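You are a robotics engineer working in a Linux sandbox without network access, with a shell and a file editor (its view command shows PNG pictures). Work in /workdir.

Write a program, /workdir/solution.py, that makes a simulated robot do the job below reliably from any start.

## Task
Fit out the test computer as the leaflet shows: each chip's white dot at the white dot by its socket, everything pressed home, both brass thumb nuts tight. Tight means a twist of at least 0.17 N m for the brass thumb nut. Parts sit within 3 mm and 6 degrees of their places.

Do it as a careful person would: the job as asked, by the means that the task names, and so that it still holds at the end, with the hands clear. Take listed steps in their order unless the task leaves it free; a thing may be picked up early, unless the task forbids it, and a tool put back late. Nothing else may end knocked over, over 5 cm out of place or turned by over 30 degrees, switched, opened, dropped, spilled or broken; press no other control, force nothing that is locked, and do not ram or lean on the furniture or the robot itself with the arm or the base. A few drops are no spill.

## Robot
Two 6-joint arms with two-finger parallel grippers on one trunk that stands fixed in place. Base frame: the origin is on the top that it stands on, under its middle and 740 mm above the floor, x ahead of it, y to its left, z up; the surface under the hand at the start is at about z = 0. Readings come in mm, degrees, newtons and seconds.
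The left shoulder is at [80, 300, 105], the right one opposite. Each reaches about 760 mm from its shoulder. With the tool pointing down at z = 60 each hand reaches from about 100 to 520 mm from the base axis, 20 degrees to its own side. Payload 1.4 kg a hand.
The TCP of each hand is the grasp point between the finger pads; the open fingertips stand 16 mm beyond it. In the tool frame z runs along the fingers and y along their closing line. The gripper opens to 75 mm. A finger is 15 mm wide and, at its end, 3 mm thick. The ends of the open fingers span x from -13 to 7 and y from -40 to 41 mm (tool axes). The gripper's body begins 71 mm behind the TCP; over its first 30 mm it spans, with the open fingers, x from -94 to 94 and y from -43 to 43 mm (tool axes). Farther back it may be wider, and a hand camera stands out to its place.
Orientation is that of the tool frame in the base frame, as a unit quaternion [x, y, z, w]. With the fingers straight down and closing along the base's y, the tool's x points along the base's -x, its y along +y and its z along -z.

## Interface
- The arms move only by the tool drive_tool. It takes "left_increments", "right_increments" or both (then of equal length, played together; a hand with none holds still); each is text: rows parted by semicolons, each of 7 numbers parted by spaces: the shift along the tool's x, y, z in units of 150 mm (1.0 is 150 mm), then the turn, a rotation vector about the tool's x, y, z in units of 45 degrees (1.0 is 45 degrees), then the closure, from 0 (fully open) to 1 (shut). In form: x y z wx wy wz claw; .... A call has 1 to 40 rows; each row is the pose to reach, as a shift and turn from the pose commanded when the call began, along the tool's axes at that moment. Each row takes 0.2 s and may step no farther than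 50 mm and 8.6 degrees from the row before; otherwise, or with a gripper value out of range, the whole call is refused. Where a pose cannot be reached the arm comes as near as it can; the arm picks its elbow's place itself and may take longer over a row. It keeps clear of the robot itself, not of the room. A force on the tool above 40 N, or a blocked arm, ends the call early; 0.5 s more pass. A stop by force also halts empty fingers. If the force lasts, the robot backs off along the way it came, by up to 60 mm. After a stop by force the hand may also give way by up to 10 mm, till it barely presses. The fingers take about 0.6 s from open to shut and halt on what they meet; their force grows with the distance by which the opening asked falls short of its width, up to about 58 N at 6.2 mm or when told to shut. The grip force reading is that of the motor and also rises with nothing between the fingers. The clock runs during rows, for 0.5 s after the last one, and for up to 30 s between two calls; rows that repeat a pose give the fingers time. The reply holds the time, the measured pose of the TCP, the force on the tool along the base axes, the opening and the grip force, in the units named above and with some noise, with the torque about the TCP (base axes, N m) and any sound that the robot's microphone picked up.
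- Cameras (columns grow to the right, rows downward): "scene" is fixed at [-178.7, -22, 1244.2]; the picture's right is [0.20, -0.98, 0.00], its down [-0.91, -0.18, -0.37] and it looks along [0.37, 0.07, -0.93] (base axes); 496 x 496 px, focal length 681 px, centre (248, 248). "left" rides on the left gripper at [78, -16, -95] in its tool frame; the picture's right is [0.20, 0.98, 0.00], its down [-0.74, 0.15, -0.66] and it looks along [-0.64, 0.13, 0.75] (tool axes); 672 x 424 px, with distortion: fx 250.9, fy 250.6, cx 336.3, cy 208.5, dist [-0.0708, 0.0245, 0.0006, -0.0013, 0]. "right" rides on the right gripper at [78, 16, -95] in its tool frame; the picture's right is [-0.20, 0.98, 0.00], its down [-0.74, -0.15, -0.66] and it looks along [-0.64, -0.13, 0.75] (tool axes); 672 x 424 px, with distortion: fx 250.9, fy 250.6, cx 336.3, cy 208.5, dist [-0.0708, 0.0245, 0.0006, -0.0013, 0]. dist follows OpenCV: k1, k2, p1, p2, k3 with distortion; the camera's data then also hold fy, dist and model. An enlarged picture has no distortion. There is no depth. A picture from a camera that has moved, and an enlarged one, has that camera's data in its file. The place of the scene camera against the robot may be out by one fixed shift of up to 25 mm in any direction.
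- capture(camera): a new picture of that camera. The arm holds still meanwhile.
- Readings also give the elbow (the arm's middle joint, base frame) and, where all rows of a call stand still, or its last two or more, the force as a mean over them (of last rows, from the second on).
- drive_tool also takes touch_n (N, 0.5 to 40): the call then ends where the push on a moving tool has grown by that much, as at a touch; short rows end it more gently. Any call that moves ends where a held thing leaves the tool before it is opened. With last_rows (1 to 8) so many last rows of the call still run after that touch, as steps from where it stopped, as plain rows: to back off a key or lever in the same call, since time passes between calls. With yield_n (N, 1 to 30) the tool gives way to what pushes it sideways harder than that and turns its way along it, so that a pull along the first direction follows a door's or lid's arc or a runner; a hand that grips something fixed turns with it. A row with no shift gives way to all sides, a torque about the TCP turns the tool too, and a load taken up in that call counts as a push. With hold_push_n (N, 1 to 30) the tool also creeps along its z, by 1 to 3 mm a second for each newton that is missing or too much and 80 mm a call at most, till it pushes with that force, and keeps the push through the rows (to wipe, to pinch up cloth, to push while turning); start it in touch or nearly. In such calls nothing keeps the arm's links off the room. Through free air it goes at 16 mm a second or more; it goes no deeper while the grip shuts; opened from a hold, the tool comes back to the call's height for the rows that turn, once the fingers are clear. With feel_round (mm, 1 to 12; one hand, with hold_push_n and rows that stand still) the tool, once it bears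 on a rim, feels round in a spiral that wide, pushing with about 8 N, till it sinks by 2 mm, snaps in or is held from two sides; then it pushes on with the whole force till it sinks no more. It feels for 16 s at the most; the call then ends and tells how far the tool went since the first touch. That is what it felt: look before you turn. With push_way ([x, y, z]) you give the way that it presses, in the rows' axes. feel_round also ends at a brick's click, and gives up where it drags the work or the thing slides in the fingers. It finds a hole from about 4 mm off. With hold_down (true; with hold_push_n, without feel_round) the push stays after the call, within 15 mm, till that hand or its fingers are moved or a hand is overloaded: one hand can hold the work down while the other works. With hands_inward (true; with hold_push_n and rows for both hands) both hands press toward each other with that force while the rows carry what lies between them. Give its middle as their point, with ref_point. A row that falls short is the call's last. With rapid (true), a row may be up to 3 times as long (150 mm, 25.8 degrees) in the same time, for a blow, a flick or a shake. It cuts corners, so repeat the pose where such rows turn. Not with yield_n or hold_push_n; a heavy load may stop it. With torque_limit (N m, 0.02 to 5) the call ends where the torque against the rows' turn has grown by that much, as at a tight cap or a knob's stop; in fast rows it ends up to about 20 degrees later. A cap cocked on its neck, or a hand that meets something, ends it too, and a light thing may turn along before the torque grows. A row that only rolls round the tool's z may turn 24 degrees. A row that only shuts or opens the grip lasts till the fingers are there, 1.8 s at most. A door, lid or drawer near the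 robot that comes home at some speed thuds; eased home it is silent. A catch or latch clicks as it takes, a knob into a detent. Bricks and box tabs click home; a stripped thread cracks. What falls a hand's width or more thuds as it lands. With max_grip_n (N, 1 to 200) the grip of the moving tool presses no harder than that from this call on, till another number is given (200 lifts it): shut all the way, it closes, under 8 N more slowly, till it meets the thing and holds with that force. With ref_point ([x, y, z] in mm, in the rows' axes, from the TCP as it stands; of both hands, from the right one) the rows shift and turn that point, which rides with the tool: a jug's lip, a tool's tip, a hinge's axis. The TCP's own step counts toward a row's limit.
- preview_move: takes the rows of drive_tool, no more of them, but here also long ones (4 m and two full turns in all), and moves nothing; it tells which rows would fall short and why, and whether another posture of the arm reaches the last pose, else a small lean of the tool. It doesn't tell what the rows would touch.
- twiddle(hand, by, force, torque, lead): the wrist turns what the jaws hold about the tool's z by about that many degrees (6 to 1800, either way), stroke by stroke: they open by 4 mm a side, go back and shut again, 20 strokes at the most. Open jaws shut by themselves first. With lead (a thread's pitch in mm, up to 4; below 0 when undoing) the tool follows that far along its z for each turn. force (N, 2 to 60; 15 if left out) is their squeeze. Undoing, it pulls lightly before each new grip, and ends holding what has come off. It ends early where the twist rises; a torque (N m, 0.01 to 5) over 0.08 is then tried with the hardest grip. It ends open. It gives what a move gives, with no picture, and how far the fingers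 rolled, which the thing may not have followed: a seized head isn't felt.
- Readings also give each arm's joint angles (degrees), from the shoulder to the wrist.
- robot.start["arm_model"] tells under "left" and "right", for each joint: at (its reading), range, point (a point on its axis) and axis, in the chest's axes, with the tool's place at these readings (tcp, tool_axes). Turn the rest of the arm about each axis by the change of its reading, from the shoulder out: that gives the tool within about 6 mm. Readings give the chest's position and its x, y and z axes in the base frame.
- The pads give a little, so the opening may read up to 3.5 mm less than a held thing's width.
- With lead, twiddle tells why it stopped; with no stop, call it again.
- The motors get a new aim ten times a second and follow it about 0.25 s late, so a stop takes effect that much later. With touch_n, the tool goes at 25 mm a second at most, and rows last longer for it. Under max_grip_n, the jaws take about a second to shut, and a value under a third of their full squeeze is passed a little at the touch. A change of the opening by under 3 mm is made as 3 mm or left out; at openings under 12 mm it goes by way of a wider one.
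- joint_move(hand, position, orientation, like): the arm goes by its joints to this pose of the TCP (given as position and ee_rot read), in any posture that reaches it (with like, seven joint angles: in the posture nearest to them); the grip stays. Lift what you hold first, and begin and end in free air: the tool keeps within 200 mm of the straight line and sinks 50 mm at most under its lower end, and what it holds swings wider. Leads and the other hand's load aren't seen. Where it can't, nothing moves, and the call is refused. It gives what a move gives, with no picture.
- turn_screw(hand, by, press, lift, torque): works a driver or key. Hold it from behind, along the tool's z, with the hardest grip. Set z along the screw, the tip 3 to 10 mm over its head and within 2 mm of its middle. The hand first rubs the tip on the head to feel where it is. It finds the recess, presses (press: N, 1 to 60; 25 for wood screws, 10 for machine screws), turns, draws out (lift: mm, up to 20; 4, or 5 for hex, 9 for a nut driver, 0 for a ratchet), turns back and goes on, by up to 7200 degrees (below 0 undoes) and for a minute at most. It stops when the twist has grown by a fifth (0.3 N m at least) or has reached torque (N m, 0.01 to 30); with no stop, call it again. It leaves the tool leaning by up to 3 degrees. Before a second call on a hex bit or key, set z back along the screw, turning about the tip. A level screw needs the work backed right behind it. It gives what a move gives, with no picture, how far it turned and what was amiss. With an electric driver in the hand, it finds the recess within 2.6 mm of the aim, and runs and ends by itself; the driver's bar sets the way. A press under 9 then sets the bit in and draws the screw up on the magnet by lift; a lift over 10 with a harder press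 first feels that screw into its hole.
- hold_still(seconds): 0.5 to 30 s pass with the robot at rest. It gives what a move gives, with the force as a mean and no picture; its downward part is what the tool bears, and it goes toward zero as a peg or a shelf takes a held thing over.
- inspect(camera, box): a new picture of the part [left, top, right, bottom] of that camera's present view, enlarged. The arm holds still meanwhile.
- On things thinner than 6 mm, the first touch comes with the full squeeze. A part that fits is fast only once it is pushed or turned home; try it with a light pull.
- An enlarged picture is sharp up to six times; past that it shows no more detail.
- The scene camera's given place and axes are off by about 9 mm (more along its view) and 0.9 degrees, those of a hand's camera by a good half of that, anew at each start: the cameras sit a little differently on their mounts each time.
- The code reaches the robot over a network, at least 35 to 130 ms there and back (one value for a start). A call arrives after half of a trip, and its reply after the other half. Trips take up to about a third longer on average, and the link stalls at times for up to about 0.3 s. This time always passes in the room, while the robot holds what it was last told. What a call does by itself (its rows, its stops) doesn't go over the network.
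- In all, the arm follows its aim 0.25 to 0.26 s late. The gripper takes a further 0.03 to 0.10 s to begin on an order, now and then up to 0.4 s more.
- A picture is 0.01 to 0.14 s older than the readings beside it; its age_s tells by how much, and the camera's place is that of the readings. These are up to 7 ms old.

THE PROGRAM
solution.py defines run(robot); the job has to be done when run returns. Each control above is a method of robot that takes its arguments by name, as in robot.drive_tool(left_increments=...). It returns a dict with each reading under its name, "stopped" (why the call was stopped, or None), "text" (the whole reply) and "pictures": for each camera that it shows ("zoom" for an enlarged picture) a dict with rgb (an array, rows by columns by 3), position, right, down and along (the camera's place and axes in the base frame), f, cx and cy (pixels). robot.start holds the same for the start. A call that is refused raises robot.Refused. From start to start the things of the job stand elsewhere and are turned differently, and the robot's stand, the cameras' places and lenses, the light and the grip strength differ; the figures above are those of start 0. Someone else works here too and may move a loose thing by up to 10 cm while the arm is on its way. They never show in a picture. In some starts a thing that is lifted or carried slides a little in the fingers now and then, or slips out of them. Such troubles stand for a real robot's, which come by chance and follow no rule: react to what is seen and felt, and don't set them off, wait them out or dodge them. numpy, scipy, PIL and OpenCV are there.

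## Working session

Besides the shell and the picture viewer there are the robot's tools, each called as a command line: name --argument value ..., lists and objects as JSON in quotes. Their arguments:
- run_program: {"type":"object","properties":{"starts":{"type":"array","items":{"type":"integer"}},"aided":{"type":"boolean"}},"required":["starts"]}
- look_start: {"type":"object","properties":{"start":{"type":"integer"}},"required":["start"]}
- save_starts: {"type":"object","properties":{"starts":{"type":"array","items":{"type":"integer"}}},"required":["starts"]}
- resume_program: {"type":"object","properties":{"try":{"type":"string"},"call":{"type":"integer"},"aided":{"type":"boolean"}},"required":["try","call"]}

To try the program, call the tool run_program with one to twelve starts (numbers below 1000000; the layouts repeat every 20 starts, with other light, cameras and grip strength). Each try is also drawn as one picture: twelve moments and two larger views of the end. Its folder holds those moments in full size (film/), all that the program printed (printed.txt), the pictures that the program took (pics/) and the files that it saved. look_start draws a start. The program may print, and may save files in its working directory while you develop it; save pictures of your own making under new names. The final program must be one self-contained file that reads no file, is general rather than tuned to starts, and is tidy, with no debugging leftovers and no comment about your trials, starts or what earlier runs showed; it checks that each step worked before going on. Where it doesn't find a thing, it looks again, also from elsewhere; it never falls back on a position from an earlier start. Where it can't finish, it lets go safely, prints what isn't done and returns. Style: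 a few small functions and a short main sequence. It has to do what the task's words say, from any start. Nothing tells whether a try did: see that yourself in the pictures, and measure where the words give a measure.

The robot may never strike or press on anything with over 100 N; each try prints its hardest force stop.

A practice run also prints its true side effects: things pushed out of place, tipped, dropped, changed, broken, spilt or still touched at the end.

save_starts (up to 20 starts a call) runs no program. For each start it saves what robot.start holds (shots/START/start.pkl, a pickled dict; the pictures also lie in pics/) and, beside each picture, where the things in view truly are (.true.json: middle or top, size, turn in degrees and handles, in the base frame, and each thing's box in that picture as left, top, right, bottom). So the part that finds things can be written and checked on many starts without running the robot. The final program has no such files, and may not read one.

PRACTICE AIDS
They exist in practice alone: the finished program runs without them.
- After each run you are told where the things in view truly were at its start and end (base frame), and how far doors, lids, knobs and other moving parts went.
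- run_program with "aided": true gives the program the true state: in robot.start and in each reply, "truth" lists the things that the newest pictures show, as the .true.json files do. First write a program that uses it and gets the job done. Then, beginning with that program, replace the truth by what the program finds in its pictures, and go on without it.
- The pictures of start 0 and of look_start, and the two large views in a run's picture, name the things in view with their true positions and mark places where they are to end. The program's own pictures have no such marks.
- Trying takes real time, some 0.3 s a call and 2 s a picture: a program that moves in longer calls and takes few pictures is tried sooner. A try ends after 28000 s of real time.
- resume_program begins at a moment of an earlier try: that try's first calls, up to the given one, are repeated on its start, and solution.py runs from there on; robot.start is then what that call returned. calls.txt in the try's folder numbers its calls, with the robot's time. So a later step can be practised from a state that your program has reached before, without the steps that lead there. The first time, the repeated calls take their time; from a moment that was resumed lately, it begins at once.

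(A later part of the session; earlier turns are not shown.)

```bash
cd /workdir; cat src/f_cell.py src/h_handle.py
```

```text
# ---------------------------------------------------------------- the cell

def corners_of(thing, margin=0.0):
    low, high = thing.shape.bounds[:, 0].min(0) - margin, thing.shape.bounds[:, 1].max(0) + margin
    return carry(thing.pose, list(itertools.product(*zip(low, high))))


def within(part, thing, margin):
    """Which points of the part lie in the box round the thing, widened by this margin."""
    points, bounds = carry(inv(thing.pose) @ part.pose, part.kind.skin), thing.shape.bounds
    return np.all((points > bounds[:, 0].min(0) - margin) & (points < bounds[:, 1].max(0) + margin), axis=1)


def table_tint(picture, board):
    """The colour cast of a picture, from the table round the board."""
    around = [(u, v, 0) for u in range(-380, 381, 20) for v in range(-300, 191, 20) if abs(u) > 135 or abs(v) > 115]
    pixels = picture.pixels(carry(board, around))
    colours = picture.sample(pixels[None])[0][picture.holds(pixels)]
    like = likeness(colours, TABLE)
    tint = np.median(np.exp(colours[like >= np.median(like)]) - DARK, axis=0) / TABLE[:3]
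    return tint / tint.mean()


def find_board(picture, others, middle, span, doubt):
    """The board's pose as this picture has it, and the score of that."""
    best = 0.0, None
    for _, place in itertools.islice(spot(picture, BOARD, flat(*middle, 0, -90), span, 4, 30), 3):
        found = fit(picture, [Thing(BOARD, place)], others, doubt, tries=10, enough=0.65)
        best = max(best, (found.score, found.motion @ place), key=lambda pair: pair[0])
        if best[0] > 0.6:
            break
    return best


class Cell:
    """The two arms and all that is known of the things on the table."""

    def __init__(self, robot):
        self.robot, self.arms = robot, [Arm(robot, side) for side in ("left", "right")]
        self.board, self.holders, self.parts, self.sightings = Thing(BOARD, None), [], [], []
        self.searched, self.active, self.setbacks, self.chance = set(), self.arms[0], 0, np.random.default_rng(0)
        self.scene = Picture(robot.start["pictures"]["scene"])

    def things(self, *without):
        return [thing for thing in [self.board, *self.holders, *self.parts] if thing.pose is not None and thing not in without]

    def relief(self, *without):
        """What the arms have to keep clear of, with room for tray and rack as long as they have not been found."""
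        fixed = [Thing(ROOM, self.board.pose), Thing(STANDS, np.eye(4))] + [Thing(CLUTTER, self.board.pose)] * (len(self.holders) < 2)
        return Relief(self.things(self.active.held, *without) + fixed)

    def shift(self, thing, motion):
        """Moves a thing on the table, with the parts that are in it, by the level share of this motion."""
        moved = motion @ thing.pose
        motion = flat(*moved[:2, 3], thing.pose[2, 3], heading(motion[:, 0])) @ pose(-thing.pose[:3, 3])
        for part in self.contents(thing):
            part.pose, part.seen_from = motion @ part.pose, None if part.seen_from is None else carry(motion, part.seen_from)
        thing.pose = motion @ thing.pose
        return motion

    def contents(self, thing):
        """The parts that stand in a thing, or lie on or against it."""
        return [part for part in self.parts if part.holder is thing or (
            part.holder is None and part is not thing and part.in_hand is None and within(part, thing, 4).any())]

    def travel(self, arm, joints):
        load = None if arm.held is None else carry(arm.held.in_hand, arm.held.kind.skin)
        stops = route(arm, reachable(joints), self.relief(), load)
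        arm.drift = np.eye(4)
        if not arm.drive(arm.sweep([stop - arm.offsets for stop in stops])):
            raise Trouble("the arm was stopped on its way")

    def try_travel(self, arm, joints):
        with contextlib.suppress(Trouble):
            self.travel(arm, joints)
            return True
        return False

    def look_elsewhere(self, arm, point):
        """Takes the camera to some other place nearby from which it sees this point."""
        joints, steepness = viewpoints(arm, point, (200, 260), self.relief())
        order = np.argsort(norm(joints - arm.joints, axis=1) / 100 - steepness + self.chance.random(len(joints)))
        any(self.try_travel(arm, joints[k]) for k in order[:3])

    def take_up(self, arm):
        """Gets the other arm out of this one's way."""
        self.park(self.arms[arm is self.arms[0]])
        self.active = arm

    def park(self, arm):
        if abs(arm.joints + arm.offsets - PARKED).max() > 6:
            self.travel(arm, PARKED)

    def calibrate(self, arm):
        """Looks at the board and the fingers in many postures, and solves for joint offsets and camera mount."""
        self.take_up(arm)
        targets = carry(self.board.pose, [(u, v, PCB) for u, v in ((0, 0), (-60, -30), (60, -30), (40, 40))])
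        relief = self.relief()
        views = [viewpoints(arm, target, (190, 250, 330), relief)[0] for target in targets]
        choices, taken, seen = np.concatenate(views), [], 0
        cameras = arm.forward(choices) @ arm.mount
        merit = cameras[:, 2, 3] - 2 * norm(np.cross(cameras[:, :3, 3] - targets[0], cameras[:, :3, :3] @ (0, -0.3, 0.95)), axis=1)
        for _ in range(20):
            taken.append(choices[merit.argmax()])
            merit = norm((choices[:, None] - taken) * (1.5, 1, 1, 1, 1.5, 0.5), axis=2).min(1)
            if not self.try_travel(arm, taken[-1]):
                continue
            if seen < 4:
                arm.grip((OPENING, 45, 20, 60)[seen])
            if self.sight_board(arm, seen):
                seen += 1
                if seen <= 4:
                    self.sight_fingers(arm)
            if seen >= 9:
                arm.calibrated = True
                return
        raise Trouble(f"the {arm.side} camera does not find the board")

    def sight_board(self, arm, seen):
        picture = arm.look(corners_of(self.board, 10 if seen else 150))
        others = arm.hand(picture) + self.things(self.board)
        if seen:
            doubt = (8, 8, 8, 2, 2, 2) if seen < 4 else (3, 3, 3, 0.8, 0.8, 0.8)
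            place = self.board.pose
        else:
            doubt, (_, place) = (3, 3, 3, 1, 1, 1), find_board(picture, others, self.board.pose[:2, 3], 220, (8, 8, 8, 2.5, 2.5, 4))
            if place is None:
                return False
        found = fit(picture, [Thing(BOARD, place)], others, doubt, picture.pose, tries=12, enough=0.65)
        if found.score < 0.5 or found.count < 80:
            return False
        if not seen:
            arm.tint = table_tint(picture, found.motion @ place)
        self.add_sighting(arm, picture, found, place, (0.7, 0.7, 0.7, 0.2, 0.2, 0.2))
        return True

    def sight_fingers(self, arm):
        picture = arm.look(carry(arm.tool, list(itertools.product((7,), (-50, 50), (20, -35)))))
        *fingers, palm = arm.hand(picture)
        found = fit(picture, fingers, [palm] + self.things(), (4, 4, 4, 0.4, 0.4, 0.4), picture.pose, tries=10)
        if found.score > 0.55:
            self.add_sighting(arm, picture, found, palm.pose, (0.1, 0.1, 0.3, 0.02, 0.02, 0.1), False)

    def add_sighting(self, arm, picture, found, place, noise, of_board=True):
        spread = inv(found.weight + 1e-3 * np.eye(6)) + np.diag(np.square(noise))
        seen = inv(picture.pose) @ found.motion @ place
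        self.sightings.append((arm, arm.joints, picture.given, inv(seen), np.linalg.cholesky(inv(spread)).T, of_board))
        self.solve()

    def solve(self):
        """The joint offsets, camera mounts and board pose that suit all sightings best."""
        def misses(values):
            rows = [values[:24] / np.tile([2] * 6 + [4] * 3 + [0.5] * 3, 2)]
            for arm, own in zip(self.arms, values[:24].reshape(2, 12)):
                arm.offsets, arm.camera_error = own[:6], pose(own[6:9], own[9:])
            self.board.pose = flat(*values[24:26], 0, values[26])
            for arm, joints, given, seen, weight, of_board in self.sightings:
                read, true = arm.forward(np.array([joints, joints + arm.offsets]))
                expected = inv(true @ inv(read) @ given @ arm.camera_error) @ self.board.pose if of_board else inv(arm.mount)
                rows.append(weight @ gap(np.eye(4), expected @ seen))
            return np.concatenate(rows)

        now = [np.r_[arm.offsets, gap(np.eye(4), arm.camera_error)] for arm in self.arms]
        start = np.r_[now[0], now[1], self.board.pose[:2, 3], heading(self.board.pose[:, 0])]
        misses(least_squares(misses, start, loss="soft_l1", f_scale=2, ftol=1e-4, max_nfev=12).x)


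# ---------------------------------------------------------------- picking and carrying

@functools.cache
def grips(kind, by_ends):
    """Tool poses, in the part's frame, that take it from above by its sides or by its ends; and a cost for each."""
    tools, costs = [], []
    spots = [kind.middle] if by_ends else [(offset, kind.middle[1]) for offset in kind.offsets]
    tilts, bites = (0, -10, 10, -20, 20, -30, 30, -38, -46), (kind.bite, (kind.bite + kind.height) / 2)
    for turn, tilt, (x, y), bite in itertools.product((0, 180), tilts, spots, bites):
        tool = flat(0, 0, 0, turn + 90 * by_ends) @ pose(turn=(0, 180 + tilt, 0))
        pad, tips = carry(tool, (1 - 6 * np.clip(tilt / 25, -1, 1), 0, 16)), carry(tool, [(7, 0, 16), (-5, 0, 16)])
        tools.append(flat(x - pad[0], y - pad[1], bite - tips[:, 2].min()) @ tool)
        costs.append(abs(tilt) / 10 + abs(x) / 8 + 6 * (bite > kind.bite))
    return np.array(tools), np.array(costs)


def lean(in_fuse):
    """The angle from a fuse's axis to the tool's, about their closing line."""
    return np.degrees(np.arctan2(in_fuse[..., 0, 2], -in_fuse[..., 2, 2]))


def upright(in_fuse):
    """The tool's pose in a fuse's frame once the fuse has been swung in line with it."""
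    return FUSE_HEAD @ pose(turn=(0, lean(in_fuse), 0)) @ inv(FUSE_HEAD) @ in_fuse


def hurdle(arm, tools, relief, opening):
    """For each row of tool poses: a cost for nearing joint limits; infinite where one of them can't be taken."""
    joints = arm.inverse(tools)
    slack = arm.slack(joints).min(1)
    cost = np.where(slack > 2, 8 / np.maximum(slack, 2) + np.maximum(60 - joints[:, 0, 2], 0) / 10, np.inf)
    for column in joints.transpose(1, 0, 2):
        rows = np.flatnonzero(np.isfinite(cost))
        if len(rows):
            cost[rows[intrusion(arm, column[rows], relief, opening) > 0.5]] = np.inf
    return cost


@dataclass
class Move:
    """A part's pose, as turned to suit the grip, and the pose to which that arm can carry it."""
    cost: float
    arm: Arm
    part: Part
    start: np.ndarray
    grip: np.ndarray
    width: float
    goal: np.ndarray


def plan(cell, arm, relief, part, goal, kind=None, skew=0):
    """The best way for this arm to carry a part to a goal: a seat for that kind, else a place on the table.

    The pads may close at a skew to the part's sides; they then turn it till its sides or its ends lie against them."""
    by_ends, middle = skew > 45, flat(*part.kind.middle)
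    (puts, costs), way = grips(part.kind, by_ends), [flat(0, 0, height) for height in (0, 12, 24)]
    takes = middle @ flat(0, 0, 0, skew - 90 * by_ends) @ inv(middle) @ puts
    width = abs(flat(0, 0, 0, skew)[:2, 1]) @ (part.kind.length, part.kind.width)
    if width > OPENING - 15:
        costs = costs + np.inf
    starts = [part.pose @ flat(0, 0, 0, turn) for turn in part.kind.turns]
    taking = np.array([hurdle(arm, np.array(way) @ start @ takes[:, None], relief, width + 10) for start in starts])
    if kind:
        way = [flat(0, 0, height) for height in (0, kind.depth + 3, kind.depth + 14)]
        way += [flat(0, 0, kind.depth, -turn) for turn in (50, 100) if kind is NUT]
    if kind is FUSE and part.kind is LYING_FUSE:
        leans = abs(lean(inv(LIE) @ takes))
        puts, costs = np.array([upright(inv(LIE) @ take) for take in takes]), np.where((leans < 90) & (costs < 6), leans / 20, np.inf)
    goals = [goal @ flat(0, 0, 0, turn) for turn in (kind or part.kind).turns]
    putting = np.array([hurdle(arm, end @ np.array(way) @ puts[:, None], relief, width + 6) for end in goals])
    total = costs + taking.min(0) + 2 * putting.min(0) + 3 * by_ends + abs(skew - 90 * by_ends) / 5
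    total += 3 * cell.setbacks * cell.chance.random(len(total))
    best = total.argmin()
    return Move(total[best], arm, part, starts[taking[:, best].argmin()], takes[best], width, goals[putting[:, best].argmin()])


def cheapest(moves):
    return min(moves, key=lambda move: move.cost)


def free_places(cell, *arms):
    """Places on the table with room round them, those that suit these arms best first."""
    points = carry(cell.board.pose, AREA)
    points = points[(cell.relief().intrusion(points[:, None], 3) < MARGINS[3] + 1) & (points[:, 0] > 100)]
    stretch = np.max([abs(abs(points[:, 0] + 1j * points[:, 1] - arm.foot) - 340) for arm in arms], 0)
    return points[np.argsort(stretch)]


def relay(cell, part, relief, kind, seat):
    """A move that takes a part to a place on the table from which it can get to its seat, if there is one."""
    lifts = [(plan(cell, arm, relief, part, raised(part.pose, 12), None, skew).cost, skew, arm)
             for arm in cell.arms for skew in ((0,) if kind is NUT else (0, 90, -25, 25, 65, 115))]
    for cost, skew, first in sorted(lifts, key=lambda lift: lift[0])[:4]:
        for second in cell.arms if np.isfinite(cost) else []:
            for place in free_places(cell, first, second)[:6]:
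                options = [plan(cell, first, relief, part, flat(*place, yaw), None, skew) for yaw in range(0, 360 // len(part.kind.turns), 30)]
                for there in options:
                    if np.isfinite(there.cost):
                        there.cost += plan(cell, second, relief, Part(part.kind, there.goal), seat, kind).cost
                if np.isfinite(cheapest(options).cost):
                    return cheapest(options)


def choose(cell, kind, seat):
    """The move that brings a part of this kind nearer to its seat, and whether it brings it all the way."""
    reliefs = {part: cell.relief(part) for part in cell.parts if fitted_as(part) is kind and part.holder is not cell.board}
    moves = [plan(cell, arm, relief, part, seat, kind) for arm in cell.arms for part, relief in reliefs.items()]
    if moves and np.isfinite(cheapest(moves).cost):
        return cheapest(moves), True
    for part, relief in reliefs.items() if kind not in (MEMORY, *CARDS) else []:
        if move := relay(cell, part, relief, kind, seat):
            return move, False
    raise Trouble(f"no {kind.name} lies where it can be taken")


def sight(cell, arm, anchor, points, doubt=(2, 2, 2, 0.6, 0.6, 0.6), least=0.45):
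    """Looks at these points and learns from the anchor, a thing that stands still, where the tool truly is."""
    if arm.held:
        arm.held.pose = arm.tool @ arm.held.in_hand
        points = [*points, *corners_of(arm.held, 4)]
    picture = arm.look(points)
    body = [anchor] + [part for part in cell.parts if part.holder is anchor is cell.board]
    found = fit(picture, body, arm.hand(picture) + cell.things(*body), doubt, flat(*np.mean(points, 0)), 8, 0.65 if anchor is cell.board else 0.85)
    if found.score < least:
        raise Lost(anchor)
    arm.drift, picture.pose = inv(found.motion) @ arm.drift, inv(found.motion) @ picture.pose
    return picture


def see_part(cell, arm, part, doubt):
    if part.holder is None:
        return sight(cell, arm, part, corners_of(part, 2.5 * doubt), (doubt, doubt, 2, 0.6, 0.6, doubt), 0.4)
    picture = sight(cell, arm, part.holder, corners_of(part, 15 + 15 * doubt), (doubt, doubt, 2, 0.6, 0.6, doubt / 2))
    play = PLAY[RACK] if part.holder.shape is RACK else (doubt, *PLAY[TRAY][1:])
    found = fit(picture, [part], arm.hand(picture) + cell.things(part), play, tries=6)
    if found.score > 0.35:
        part.pose = found.motion @ part.pose
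    elif part.holder.shape is TRAY:
        raise Lost(part)


def between_pads(kind, in_hand):
    """The pose in the hand once the pads have centred and squared the part."""
    axis, squared, centre = in_hand[:3, abs(in_hand[1, :2]).argmax()], np.eye(4), (*kind.middle, kind.bite)
    squared[:3, :3] = Rotation.align_vectors([(0, np.sign(axis[1]), 0)], [axis])[0].as_matrix() @ in_hand[:3, :3]
    squared[:3, 3] = carry(in_hand, centre) * (1, 0, 1) - carry(squared, centre)
    return squared


def see_held(cell, arm, picture):
    """The pose of the held part by this picture, allowing for a slide in the fingers."""
    part = arm.held
    part.pose = arm.tool @ part.in_hand
    others, pads = arm.hand(picture) + cell.things(part), arm.tool @ flat(0, 0, 12)
    firm = fit(picture, [part], others, (0.3, 0.7, 0.3, 1, 0.3, 1), pads, 4)
    slid = fit(picture, [part], others, (2, 0.7, 2.5, 1, 5, 1), pads, 10, 0.9)
    if slid.score > firm.score + 0.1:
        log("SLID", firm.score, slid.score)
        part.in_hand, firm = inv(arm.tool) @ slid.motion @ part.pose, slid
    part.pose = firm.motion @ part.pose


def pick(cell, move):
    arm, part, grip = move.arm, move.part, move.grip
    part.pose = move.start
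    cell.take_up(arm)
    way, relief = np.array([[raised(part.pose @ grip, height) for height in (0, 12, 24)]]), cell.relief(part)
    arm.grip(move.width + next((play - 4 for play in (32, 24) if hurdle(arm, way, relief, move.width + play)[0] < np.inf), 14))
    cell.travel(arm, above(arm, arm.inverse(part.pose @ grip), 60))
    see_part(cell, arm, part, 5)
    if part.holder:
        arm.drift = cell.shift(part.holder, inv(arm.drift)) @ arm.drift
    arm.settle(raised(part.pose @ grip, 12), tries=1)
    with contextlib.suppress(Lost):
        see_part(cell, arm, part, 1)
    arm.settle(raised(part.pose @ grip, 5), within=0.8)
    arm.slide((0, 0, -5), 2)
    with contextlib.suppress(Lost):
        see_part(cell, arm, part, 1)
    if norm(gap(arm.tool, part.pose @ grip)[:3]) > 6:
        raise Trouble(f"the fingers do not get round the {part.kind.name}")
    arm.grip(0, 50)
    log("gripped", gap(between_pads(part.kind, inv(arm.tool) @ part.pose), inv(grip)), arm.width)
    if not 0.15 * move.width < arm.width < move.width + 3:
        raise Lost(part)
    arm.held, part.holder, part.in_hand = part, None, between_pads(part.kind, inv(arm.tool) @ part.pose)
    arm.slide((0, 0, 24))


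def let_go(arm):
    part, arm.held = arm.held, None
    part.pose, part.in_hand = arm.tool @ part.in_hand, None
    arm.grip(arm.width + 12)


def put_down(cell, arm, place):
    part = arm.held
    cell.travel(arm, arm.inverse(raised(place, 14) @ inv(part.in_hand)))
    arm.settle(raised(place, 7) @ inv(part.in_hand), tries=1)
    arm.slide((0, 0, -12), 2)
    let_go(arm)
    part.pose = place
    arm.slide((0, 0, 25))
```

```bash
cd /workdir; cat src/i_seat.py src/j_main.py; cat dev.py core.py res.sh old/sol_full.py
```

```text
# ---------------------------------------------------------------- seating

NUDGES = (0, 0), (0, 0), (0, 0.7), (0, -0.7), (0.9, 0), (-0.9, 0)


def see_board(cell, arm, seat):
    points = carry(seat, list(itertools.product((-40, 40), (-30, 30), (0, PCB - seat[2, 3]))))
    return sight(cell, arm, cell.board, points)


def stand_up(cell, arm):
    """Swings a fuse that was picked up lying into line with the fingers: held lightly, it is wiped up along a post."""
    part, angle = arm.held, lean(inv(arm.held.in_hand))
    side, reach, hold = np.sign(angle), FUSE_HEAD[2, 3] * abs(np.sin(np.radians(angle))), upright(inv(part.in_hand))
    way = np.array([flat(side * away, 0, height) for away, height in ((reach + 8, -14), (reach + 4, -24), (0, 0), (12, 8))])
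    walls = np.array([cell.board.pose @ flat(*post, 60, yaw) @ flat(side * 6.9, 0) for post in POSTS for yaw in range(30, 360, 60)])
    wall = walls[hurdle(arm, walls[:, None] @ way @ hold, cell.relief(), arm.width).argmin()]
    cell.travel(arm, arm.inverse(wall @ way[0] @ hold))
    see_held(cell, arm, see_board(cell, arm, wall))
    hold = upright(inv(part.pose) @ arm.tool)
    arm.settle(wall @ way[1] @ hold, within=1)
    arm.grip(0, 3)
    aways = []
    for push in range(9, 45, 3):
        arm.follow([wall @ flat(side * (reach - push), 0, min(push - 30, 2)) @ hold])
        aways.append(side * (inv(wall) @ arm.tool @ inv(hold))[0, 3])
        log("wipe", push, (inv(wall) @ arm.tool @ inv(hold))[:3, 3], arm.force, arm.reply[arm.side + "_grasp_force"], arm.width, [t for t in truth("fuse") if t[1][0] > 30])
        if sum(away < 2.5 for away in aways) > 2:
            break
    arm.grip(0, 50)
    arm.follow([wall @ flat(side * (aways[-1] - 3), 0, 2) @ hold])
    picture = see_board(cell, arm, wall)
    rest = wall @ flat(0, 0, (inv(wall) @ arm.tool @ inv(hold))[2, 3])
    found = fit(picture, [Thing(FUSE.shape, rest)], arm.hand(picture) + cell.things(part), (0.15, 1.5, 2, 1, 1, 1), rest @ FUSE_HEAD, 8)
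    part.in_hand = inv(arm.tool) @ found.motion @ rest
    log("stood", lean(inv(part.in_hand)), gap(inv(hold), part.in_hand), found.score, [t for t in truth("fuse") if t[1][0] > 30])
    arm.slide(wall[:3, :3] @ way[3, :3, 3])


def line_up(cell, arm, goal):
    """Brings the held part to this pose by sight."""
    part = arm.held
    for within in (0.7, 0.7, 0.8, 0.9, 1.1, 1.5, 2.5):
        see_held(cell, arm, see_board(cell, arm, goal))
        feet = corners_of(part)[::2]
        miss = carry(goal @ inv(part.pose), feet) - feet
        log("miss", gap(part.pose, goal), "in hand", gap(arm.tool @ part.in_hand, part.pose))
        if norm(miss * (1, 1, 0.25), axis=1).max() < within:
            return
        arm.settle(goal @ inv(part.pose) @ arm.tool, carry(inv(arm.tool), feet), 0.55, 4)
    raise Trouble(f"the {part.kind.name} can't be lined up")


def proud(part, seat):
    """How far the higher end of a part stands out of its seat."""
    ends = part.shape.bounds[0, :, :1] * (1, 0, 0)
    return carry(inv(seat) @ part.pose, ends)[:, 2].max()


def insert(cell, arm, seat):
    """Lets the held part down into its seat and pushes it in; where it lands on the rim, it tries a little beside."""
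    part, kind = arm.held, arm.held.kind
    cell.travel(arm, arm.inverse(raised(seat, kind.depth + 14) @ inv(part.in_hand)))
    for nudge in NUDGES:
        line_up(cell, arm, seat @ flat(*nudge, kind.depth + 4.5))
        arm.slide((0, 0, -proud(part, seat) - 2), 2)
        if kind is NUT:
            return
        for force in (kind.push, kind.push + 7) if kind.push else (3,):
            arm.press(force, part.in_hand[:3, 3])
            if kind.depth < 3:
                return
            see_held(cell, arm, see_board(cell, arm, seat))
            log("pushed", force, proud(part, seat), gap(seat, part.pose), arm.force)
            if proud(part, seat) < 1:
                return
        if proud(part, seat) < 2.5:
            return
        arm.slide((0, 0, kind.depth + 8))
    raise Trouble(f"the {kind.name} does not go in")


def press_top(cell, arm, part, seat, tool, force):
    """Presses on the middle of a part with the shut fingertips; the tool is turned as in this pose in the seat's frame."""
    tips, top = carry(tool, [(7, 0, 16), (-5, 0, 16)]), np.array([0, 0, part.kind.height + 5])
    tool = pose(top - (tips[tips[:, 2].argmin()] if np.ptp(tips[:, 2]) > 1 else tips.mean(0))) @ tool
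    arm.grip(0, 30)
    if norm(gap(arm.tool, seat @ tool)[:3]) > 45:
        cell.travel(arm, arm.inverse(raised(seat @ tool, 20)))
        see_board(cell, arm, seat)
    arm.settle(seat @ tool, tries=2)
    arm.slide((0, 0, -9), 2)
    arm.press(force, carry(inv(tool), top))
    arm.slide((0, 0, 30))


def see_seated(cell, arm, part, seat, doubt=(0.4, 0.4, 2, 1, 1, 0.4)):
    """Looks at a part that has been let go at its seat. Tells whether it shows there."""
    part.pose = seat
    picture = see_board(cell, arm, seat)
    found = fit(picture, [part], arm.hand(picture) + cell.things(part), doubt, tries=6)
    part.pose = found.motion @ seat
    log("seen at seat", found.score, proud(part, seat), gap(seat, part.pose))
    return found.score > 0.4


def check_seated(cell, arm, part, seat):
    """How far a part stands out of its seat; where it does not show well, it is looked at from elsewhere."""
    for _ in range(4):
        if see_seated(cell, arm, part, seat):
            return proud(part, seat)
        cell.look_elsewhere(arm, carry(seat, (0, 0, part.kind.height / 2)))
    raise Lost(part)


def press_home(cell, arm, seat):
    part, tool = arm.held, inv(seat) @ arm.tool
    let_go(arm)
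    arm.slide((0, 0, 25))
    height = check_seated(cell, arm, part, seat)
    for force in (29, 33) if part.kind in (*CHIPS, SINK) else ():
        press_top(cell, arm, part, seat, tool, force)
        height = check_seated(cell, arm, part, seat)
        if height < 0.6:
            break
    if height > 1:
        raise Trouble(f"the {part.kind.name} is not home")


def screw_on(cell, arm, seat):
    """Runs the nut, which stands on its stud, down with light strokes, and tightens it with the full grip."""
    nut, grip, yaws = arm.held, inv(arm.held.in_hand), np.arange(-202.5, 203, 7.5)

    def tools(angles, height):
        return np.array([seat @ flat(0, 0, height, yaw) @ grip for yaw in angles])

    free = np.isfinite(hurdle(arm, np.stack([tools(yaws, 0), tools(yaws, 8)], 1), cell.relief(), NUT.width + 11))
    stroke = yaws[(yaws > yaws[~free & (yaws < 0)].max(initial=-999)) & (yaws < yaws[~free & (yaws > 0)].min(initial=999))]
    log("stroke", stroke[0], stroke[-1])
    arm.follow(tools(stroke[stroke <= 0][::-1], -1))
    let_go(arm)
    height = NUT.depth - 1
    for _ in range(int(4000 / np.ptp(stroke))):
        arm.follow(tools(stroke, height))
        see_seated(cell, arm, nut, raised(seat, height), (0.3, 0.3, 1, 0.3, 0.3, 0.1))
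        height = max(proud(nut, seat), 0)
        arm.settle(tools(stroke[-1:], height)[0], tries=2)
        if height > 0.7:
            arm.grip(0, 15)
            arm.follow(tools(stroke[::-1], height - 4))
            log("ran", height, arm.width, arm.reply[arm.side + "_wrist_torque"], truth("nut"))
        else:
            arm.grip(0)
            for first in range(len(stroke) - 1, 2, -3):
                done = not arm.follow(tools(stroke[first::-1][:4], -6), torque_limit=0.25)
                log("tighten", stroke[first], done, arm.width, arm.reply[arm.side + "_wrist_torque"], gap(tools(stroke[first - 3:][:1], 0)[0], arm.tool), truth("nut"))
                if done or abs(arm.reply[arm.side + "_wrist_torque"][2]) > 0.33:
                    arm.follow([arm.tool])
                    arm.grip(NUT.width + 12)
                    arm.slide((0, 0, 25))
                    return
        arm.grip(NUT.width + 11)
    raise Trouble("the thumb nut does not get tight")


# ---------------------------------------------------------------- the job

def set_up(cell):
    _, cell.board.pose = find_board(cell.scene, [], (300, 100), 450, (10, 10, 0.3, 0.1, 0.1, 4))
    for arm in cell.arms:
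        cell.calibrate(arm)
    cell.take_up(cell.arms[0])
    survey(cell, lambda: not missing(cell), cell.board.pose[:3, 3])


def fetch(cell, kind, place):
    """Gets a part of this kind into the hand that can seat it. Tells the seat, as turned to suit the grip."""
    for _ in range(3):
        move, direct = choose(cell, kind, cell.board.pose @ place)
        log("MOVE", kind.name, move.arm.side, direct, move.cost, gap(np.eye(4), move.start), "tilt", turn_of(flat(0, 0, 0, 90 - heading(move.grip[:, 1])) @ move.grip @ pose(turn=(0, 180, 0)))[1], move.grip[:3, 3])
        pick(cell, move)
        if direct:
            return move.goal
        put_down(cell, move.arm, move.goal)
    raise Trouble(f"the {kind.name} can't be brought to its seat")


def fit_part(cell, kind, place):
    seat = fetch(cell, kind, place)
    arm, part = cell.active, cell.active.held
    if part.kind is LYING_FUSE:
        part.kind, part.in_hand = FUSE, part.in_hand @ LIE
        stand_up(cell, arm)
    insert(cell, arm, seat)
    (screw_on if kind is NUT else press_home)(cell, arm, seat)
    part.holder = cell.board


def recover(cell, trouble, kind):
    """Frees the hand, and looks again for whatever is no longer where it was."""
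    arm = cell.active
    around = arm.tool[:3, 3]
    if arm.held and arm.width < 0.15 * arm.held.kind.width:
        cell.parts.remove(arm.held)
        arm.held = None
    if arm.held:
        raise trouble
    arm.grip(max(arm.width, 12) + 10)
    arm.slide((0, 0, 25))
    if isinstance(trouble, Lost):
        gone = trouble.thing
        if gone is cell.board:
            raise trouble
        cell.parts = [part for part in cell.parts if gone not in (part, part.holder)]
        cell.holders = [holder for holder in cell.holders if holder is not gone]
    survey(cell, lambda: not missing(cell), around)


def do_step(cell, kind, place):
    for cell.setbacks in range(4):
        try:
            return fit_part(cell, kind, place)
        except Trouble as trouble:
            log("TROUBLE", repr(trouble)[:80])
            recover(cell, trouble, kind)
    raise Trouble(f"the {kind.name} is not fitted")
"""development harness: wraps the robot, logs every fit"""
import core, io, traceback
from core import *
G=core.__dict__
def shape_names():
    return _shape_names()
@functools.cache
def _shape_names():
    N={}
    for k,v in G.items():
        if isinstance(v,(Shape,G.get('Kind',Shape))): N[id(v)]=(k,)
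        if hasattr(v,'shape') and isinstance(v.shape,Shape): N[id(v.shape)]=(k,'shape')
        if k in('FINGERS','CARDS','COVER'):
            for kk,vv in (enumerate(v.values()) if k=='COVER' else v.items() if isinstance(v,dict) else enumerate(v)):
                N[id(vv)]=(k,'[]',kk)
                if hasattr(vv,'shape'): N[id(vv.shape)]=(k,'[]s',kk)
    return N
class Pk(pickle.Pickler):
    def __init__(s,f): super().__init__(f); s.N=shape_names()
    def persistent_id(s,o):
        if isinstance(o,Robot): return ('robot',)
        if type(o).__name__=='Picture' and not getattr(o,'_raw',0): return ('pic',getattr(o,'call',0),getattr(o,'cam','left'),o.pose,o.given,getattr(o,'tint',1.0))
        return s.N.get(id(o))
class Un(pickle.Unpickler):
    def __init__(s,f,run,robot=None): super().__init__(f); s.run=run; s.robot=robot; s.cache={}
    def persistent_load(s,p):
        if p[0]=='robot': return s.robot
        if p[0]=='pic': return LazyPic(s.run,*p[1:]) if s.robot is None else LazyPic(s.run,*p[1:]).get()
        v=G[p[0]]
        if p[0]=='COVER': v=list(v.values())
        return v if len(p)==1 else v.shape if p[1]=='shape' else v[p[2]] if p[1]=='[]' else v[p[2]].shape
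@functools.cache
def pic_index(run): return [(f[:-5]+'.png',json.load(open(f))) for f in sorted(glob.glob(f'{run}/pics/???_*.json')) if 'true' not in f]
def pic_file(run,cam,given,call):
    if not call:
        f=f'{run}/pics/000_{cam}.png'
        return f if os.path.exists(f) else sorted(glob.glob(f"/workdir/runs/*_start{run.split('_start')[1]}/pics/000_{cam}.png"))[0]
    L=[(f,d) for f,d in pic_index(run) if f.endswith(cam+'.png') and abs(np.array(d['position'])-given[:3,3]).max()<.01 and abs(np.array(d['along'])-given[:3,2]).max()<2e-4]
    if isinstance(call,tuple): L=[(f,d) for f,d in L if (d['f'],d['cx'],d['cy'],d.get('age_s'))==call[1:]]
    if not L:
        for other in sorted(glob.glob(f"/workdir/runs/*_start{run.split('_start')[1]}"))[::-1]:
            if os.path.basename(other)<os.path.basename(run): return pic_file(other,cam,given,call)
    return L[0][0]
class LazyPic:
    def __init__(s,*a): s.a=a; s.call=a[1]
    def get(s):
        run,call,cam,P,given,tint=s.a; f=pic_file(run,cam,given,call)
        d=json.load(open(f[:-4]+'.json')); d['rgb']=cv2.imread(f)[...,::-1].copy(); p=Picture(d,tint); p.pose,p.given=P,given; p.call,p.cam,p.tint=call,cam,tint; return p
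def dump(o,f):
    with open(f,'wb') as h: Pk(h).dump(o)
def undump(run,f,robot=None): return Un(open(f'{run}/{f}','rb'),run,robot).load()
class Robot:
    def __init__(s,r): s.r=r; s.start=r.start; s.Refused=r.Refused; s.n=0; s.p=0; s.t=0; s.real=0; s.truth=r.start.get('truth')
    def __getattr__(s,name):
        def call(**kw):
            t=time.time(); s.n+=1; s.p+=1+(name=='inspect'); o=getattr(s.r,name)(**kw); s.real+=time.time()-t; s.t=o.get('t',s.t); s.last=o
            for c,p in o.get('pictures',{}).items(): p['call'],p['cam']=(s.n,p['f'],p['cx'],p['cy'],p.get('age_s')),c
            if o.get('truth'): s.truth=o['truth']
            if o.get('stopped') or 'out of reach' in o.get('text','') or (name in ('twiddle',) or 'feel_round' in kw) or 'ound' in o.get('text',''):
                log('  REPLY',name,{k:v for k,v in kw.items() if 'incr' not in k},'|',o.get('stopped'),'|',' / '.join(l for l in o['text'].split('\n') if not any(l.strip().startswith(w) for w in SKIP))[:420])
            return o
        return call
SKIP=('t:','left_','right_','chest','stopped')
ROBOT=[None]; FITS=[]
def log(*a): R=ROBOT[0]; out('%4d %6.0f'%(R.n,R.t) if R else '',*a)
G['log']=log
_init=Picture.__init__
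def init(s,data,tint=1.0):
    _init(s,data,tint); s.call=data.get('call',0); s.cam=data.get('cam','scene' if data['rgb'].shape[1]==496 else 'left'); s.tint=tint
Picture.__init__=init
_fit=fit
def name_of(t): return getattr(getattr(t,'kind',None),'name',None) or (shape_names().get(id(t.shape)) or ('?',))[0]
def fit(picture,things,others,doubt,frame=None,tries=1,enough=0.75):
    t=time.time(); f=_fit(picture,things,others,doubt,frame,tries,enough)
    if ROBOT[0] and not (sys._getframe(1).f_code.co_name=='find_stock' and f.score<0.5):
        cp=lambda L:[Thing(x.shape,x.pose.copy()) for x in L]
        FITS.append(dict(pic=picture,things=cp(things),others=cp(others),doubt=doubt,frame=frame,tries=tries,enough=enough,motion=f.motion,score=f.score,count=f.count,name=name_of(things[0]),by=sys._getframe(1).f_code.co_name))
        log('   fit#%d'%(len(FITS)-1),FITS[-1]['by'],FITS[-1]['name'],'%.2f n=%d'%(f.score,f.count),gap(things[0].pose,f.motion@things[0].pose).round(1),'%.1fs'%(time.time()-t))
        FITS[-1]['pic']=light(picture)
    return f
def light(p):
    q=Picture.__new__(Picture); q.__dict__={k:v for k,v in p.__dict__.items() if k not in('log','rgb')}; return q
G['fit']=fit
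CELL=[None]; _cinit=Cell.__init__
def cinit(s,*a): _cinit(s,*a); CELL[0]=s
Cell.__init__=cinit
_route=route
def route(arm,goal,relief,load=None):
    try: return _route(arm,goal,relief,load)
    except Trouble: log('NO ROUTE',arm.side,arm.joints+arm.offsets,goal); raise
G['route']=route
DRIVES=[]; _drive=Arm.drive
def drive(s,path,**kw):
    ok=_drive(s,path,**kw); DRIVES.append(dict(n=ROBOT[0].n,side=s.side,told=s.inverse(s.told),joints=s.joints,force=s.force,torque=np.array(s.reply[s.side+'_wrist_torque']),kw=kw,ok=ok,offsets=s.offsets.copy())); held_truth(s); return ok
Arm.drive=drive
LASTH=[None]
def held_truth(a):
    p=a.held
    if not p or not ROBOT[0].truth: LASTH[0]=None; return
    P=a.forward(a.joints+a.offsets); c=carry(P@p.in_hand,(p.kind.shape.bounds[:,0].min(0)+p.kind.shape.bounds[:,1].max(0))/2)
    T=[t for t in ROBOT[0].truth if p.kind.name.split()[0].lower() in t['name'] and norm(t['centre']-c)<40 and 'holder' not in t['name'] and 'rack' not in t['name']]
    if T:
        t=min(T,key=lambda t:norm(t['centre']-c)); log('      held',(t['centre']-c).round(0),'tilt',t['tilt'],'est %.0f'%np.degrees(np.arccos((P@p.in_hand)[2,2])),'w',a.width,'F',a.force)
def truth(name):
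    return [(t['centre'],t['foot_top_z'],t['yaw'],t['tilt']) for t in (ROBOT[0].truth or []) if name in t['name']]
G['truth']=truth
def checkpoint(): dump(CELL[0],'cell_%d.pkl'%ROBOT[0].n); log('CHECKPOINT')
def resume(robot,run,n):
    run='/workdir/runs/'+run; robot.n=n; cell=CELL[0]=undump(run,'cell_%d.pkl'%n,robot)
    cell.searched=getattr(cell,'searched',set()); cell.setbacks=0; cell.chance=np.random.default_rng(0)
    for a in cell.arms: a.read(robot.start); a.drift=getattr(a,'drift',np.eye(4))
    return cell
def side_view(cell,arm,name):
    other=cell.arms[arm is cell.arms[0]]; part=arm.held
    T=flat(270,-110 if arm.side=='right' else 110,135)@pose(turn=(0,170,0)); cell.travel(arm,arm.inverse(T)); part.pose=arm.tool@part.in_hand
    target=carry(part.pose,(0,0,part.kind.height/3)); J,st=viewpoints(other,target,(260,),Relief(cell.things(part)+[Thing(ROOM,cell.board.pose)])); C=other.forward(J)@other.mount
    k=np.argmax(abs((C[:,:3,3]-target)@part.pose[:3,1])/norm(C[:,:3,3]-target,axis=1)-norm(C[:,:3,3]-target,axis=1)/1000)
    home=other.inverse(other.told); other.drive(other.sweep([J[k]-other.offsets])); p=other.look(corners_of(part,20)); dump((light(p),part,arm.fingers(arm.tool)),name+'.pkl'); other.drive(other.sweep([home]))
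def harness(robot,body):
    R=ROBOT[0]=Robot(robot); t=time.time(); c=time.process_time()
    try: body(R)
    except Exception: s=traceback.format_exc(); log(s); print(s[-700:])
    finally:
        dump(FITS,'fits.pkl'); dump(DRIVES,'drives.pkl'); dump(CELL[0],'cell.pkl'); print('calls',R.n,'robot s %.0f real %.0f (in calls %.0f) cpu %.0f'%(R.t,time.time()-t,R.real,time.process_time()-c))
def show(run,idx,cols=3,size=(560,354),crop=False,f='/workdir/v/a.png',refit=False):
    F=undump(run,'fits.pkl'); ims=[]
    for i in idx:
        d=F[i]; p=d['pic'].get(); m,s=d['motion'],d['score']
        if refit: r=_fit(p,d['things'],d['others'],d['doubt'],d['frame'],d['tries'],d['enough']); m,s=r.motion,r.score
        ims.append(label(overlay(p,[Thing(t.shape,m@t.pose) for t in d['things']],d['others'],2 if size[0]>680 or crop else 1,crop),f"#{i} c{p.call[0] if p.call else 0} {d['name']} {s:.2f}"))
    sheet(ims,cols,f,size)
def true_pose(t):
    c=np.array(t['centre']); return flat(c[0],c[1],t['foot_top_z'][0],t['yaw'])
KINDS={'processor chip':PROCESSOR,'video chip':VIDEO,'test rom chip':ROM,'clock chip':CLOCK,'heat sink':SINK,'blade fuse':FUSE,'memory module':MEMORY,'red plug-in card':CARDS[0],'yellow plug-in card':CARDS[1],'blue plug-in card':CARDS[2],'card clamp bar':BAR,'brass thumb nut':NUT}
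def setup6(robot,arms=('left',)):
    cell=Cell(robot); cell.board.pose=find_board(cell.scene,[],(300,100),450,(10,10,.3,.1,.1,4))[1]
    for arm in cell.arms:
        if arm.side in arms:
            cell.calibrate(arm)
            if len(arms)>1: park(cell,arm)
    C=cell.board.pose@inv(flat(315,30,0,-90))@flat(0,2)
    return parts6(cell)
def parts6(cell):
    C=cell.board.pose@inv(flat(315,30,0,-90))@flat(0,2)
    tray,rack=cell.holders=[Thing(TRAY,C@flat(248,262,0,-93)@flat(6.5,23.7)),Thing(RACK,C@flat(240,-208,0,-89)@flat(2.5,0))]
    L=[(PROCESSOR,flat(203,226,11.5,-93)),(VIDEO,flat(295,262,11.5,87)),(ROM,flat(251,290,11.5,-93)),(ROM,flat(207,300,11.5,87)),(CLOCK,flat(248,222,11.5,-93)),(SINK,flat(459,330,0,49)),(BAR,flat(451,63,0,92)),(NUT,flat(456,-52)),(NUT,flat(434,-195))]
    L+=[(LYING_FUSE,flat(x,y,0,a+90)@flat(-8.3,0)) for x,y,a in ((151,112,65),(147,27,143))]
    cell.parts=[Part(k,C@T,tray if i<5 else None) for i,(k,T) in enumerate(L)]
    cell.parts+=[Part(MEMORY,rack.pose@pose((0,-95+28*k,7.5),(2,0,0)),rack) for k in range(4)]+[Part(CARDS[c],rack.pose@pose((0,25+34*k,7.5),(1.5,0,0)),rack) for k,c in enumerate((0,2,1))]
    return cell
def park(cell,arm): cell.travel(arm,np.array([0,-20,85,70,90,0.]))
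def show2(items,cols=4,size=(500,316),crop=True):
    ims=[]
    for run,i in items:
        run=glob.glob(f'/workdir/runs/{run}')[0]; d=fits_of(run)[i]; p=d['pic'].get()
        im=overlay(p,[Thing(t.shape,d['motion']@t.pose) for t in d['things']],d['others'],2 if crop else 1,crop)
        k=min(size[0]/im.shape[1],size[1]/im.shape[0]); ims.append(label(cv2.resize(im,None,fx=k,fy=k,interpolation=cv2.INTER_AREA if k<1 else cv2.INTER_CUBIC),f"{run.split('start')[1]}#{i} {d['name']} {d['score']:.2f}"))
    sheet(ims,cols)
@functools.cache
def fits_of(run): return undump(run,'fits.pkl')
import glob,os,sys
exec(compile(''.join(open(f).read() for f in sorted(glob.glob('/workdir/src/[a-z]_*.py'))),'/workdir/all.py','exec'))
import pickle,json,time
np.set_printoptions(precision=2,suppress=True,linewidth=200)
def loadpic(f):
    p=json.load(open(f[:-4]+'.json')); p['rgb']=cv2.imread(f)[...,::-1].copy(); return mkpic(p)
def mkpic(p):
    p=dict(p)
    if 'dist' in p:
        K=np.array([[p['f'],0,p['cx']-.5],[0,p['fy'],p['cy']-.5],[0,0,1]]);K2=K.copy();K2[1,1]=p['f']
        p['rgb']=cv2.undistort(p['rgb'],K,np.array(p['dist']),None,K2)
    return Picture(p)
def overlay(pic,things,others=[],s=1,crop=False,im=None):
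    if im is None: im=cv2.resize(pic.rgb[...,::-1],None,fx=s,fy=s,interpolation=cv2.INTER_CUBIC)
    e=visible_edges(pic,things,others,1500)
    if len(e.points):
        px,n,off,st=edge_evidence(pic,e,e.points,e.tangents,1)
        for (u,v),g in zip(px,st.max(1)):
            u,v=int((u+.5)*s),int((v+.5)*s); im[v:v+1+(s>1),u:u+1+(s>1)]=(0,255,255) if g>0.2 else (0,0,255)
        if crop:
            a=np.maximum((px.min(0)-25)*s,0).astype(int);b=((px.max(0)+25)*s).astype(int); im=im[a[1]:b[1],a[0]:b[0]]
    return im
def sheet(ims,cols,f='/workdir/v/a.png',size=None):
    if size: ims=[cv2.resize(i,None,fx=min(size[0]/i.shape[1],size[1]/i.shape[0]),fy=min(size[0]/i.shape[1],size[1]/i.shape[0]),interpolation=cv2.INTER_AREA) for i in ims]
    H=max(i.shape[0] for i in ims);W=max(i.shape[1] for i in ims)
    M=np.zeros((-(-len(ims)//cols)*H,cols*W,3),np.uint8)
    for k,i in enumerate(ims):
        r,c=divmod(k,cols); M[r*H:r*H+i.shape[0],c*W:c*W+i.shape[1]]=i
    cv2.imwrite(f,M)
def label(im,t):
    im=np.ascontiguousarray(im); cv2.putText(im,t,(3,14),0,0.5,(0,0,0),3); cv2.putText(im,t,(3,14),0,0.5,(255,255,255),1); return im
def out(*a): print(*a,file=open('log.txt','a'))
#!/bin/bash
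# res.sh RUN CALL [LAST_STEP]
sed "s/^RESUME=None/RESUME=('$1',$2)/; s/\[done:\]/[done:${3:-}]/" old/sol_full.py > solution.py
import sys; sys.path.insert(0,'/workdir')
from dev import *
RESUME=None
def body(robot):
    if RESUME: cell=resume(robot,*RESUME)
    else: cell=Cell(robot); set_up(cell); checkpoint()
    done=sum(p.holder is cell.board for p in cell.parts)
    try:
        for k,(kind,place) in list(enumerate(SEATS))[done:]:
            log('STEP',k,kind.name); do_step(cell,kind,place); checkpoint(); done=k+1
        cell.park(cell.active)
    finally: print('steps done',done)
def run(robot): harness(robot,body)
```

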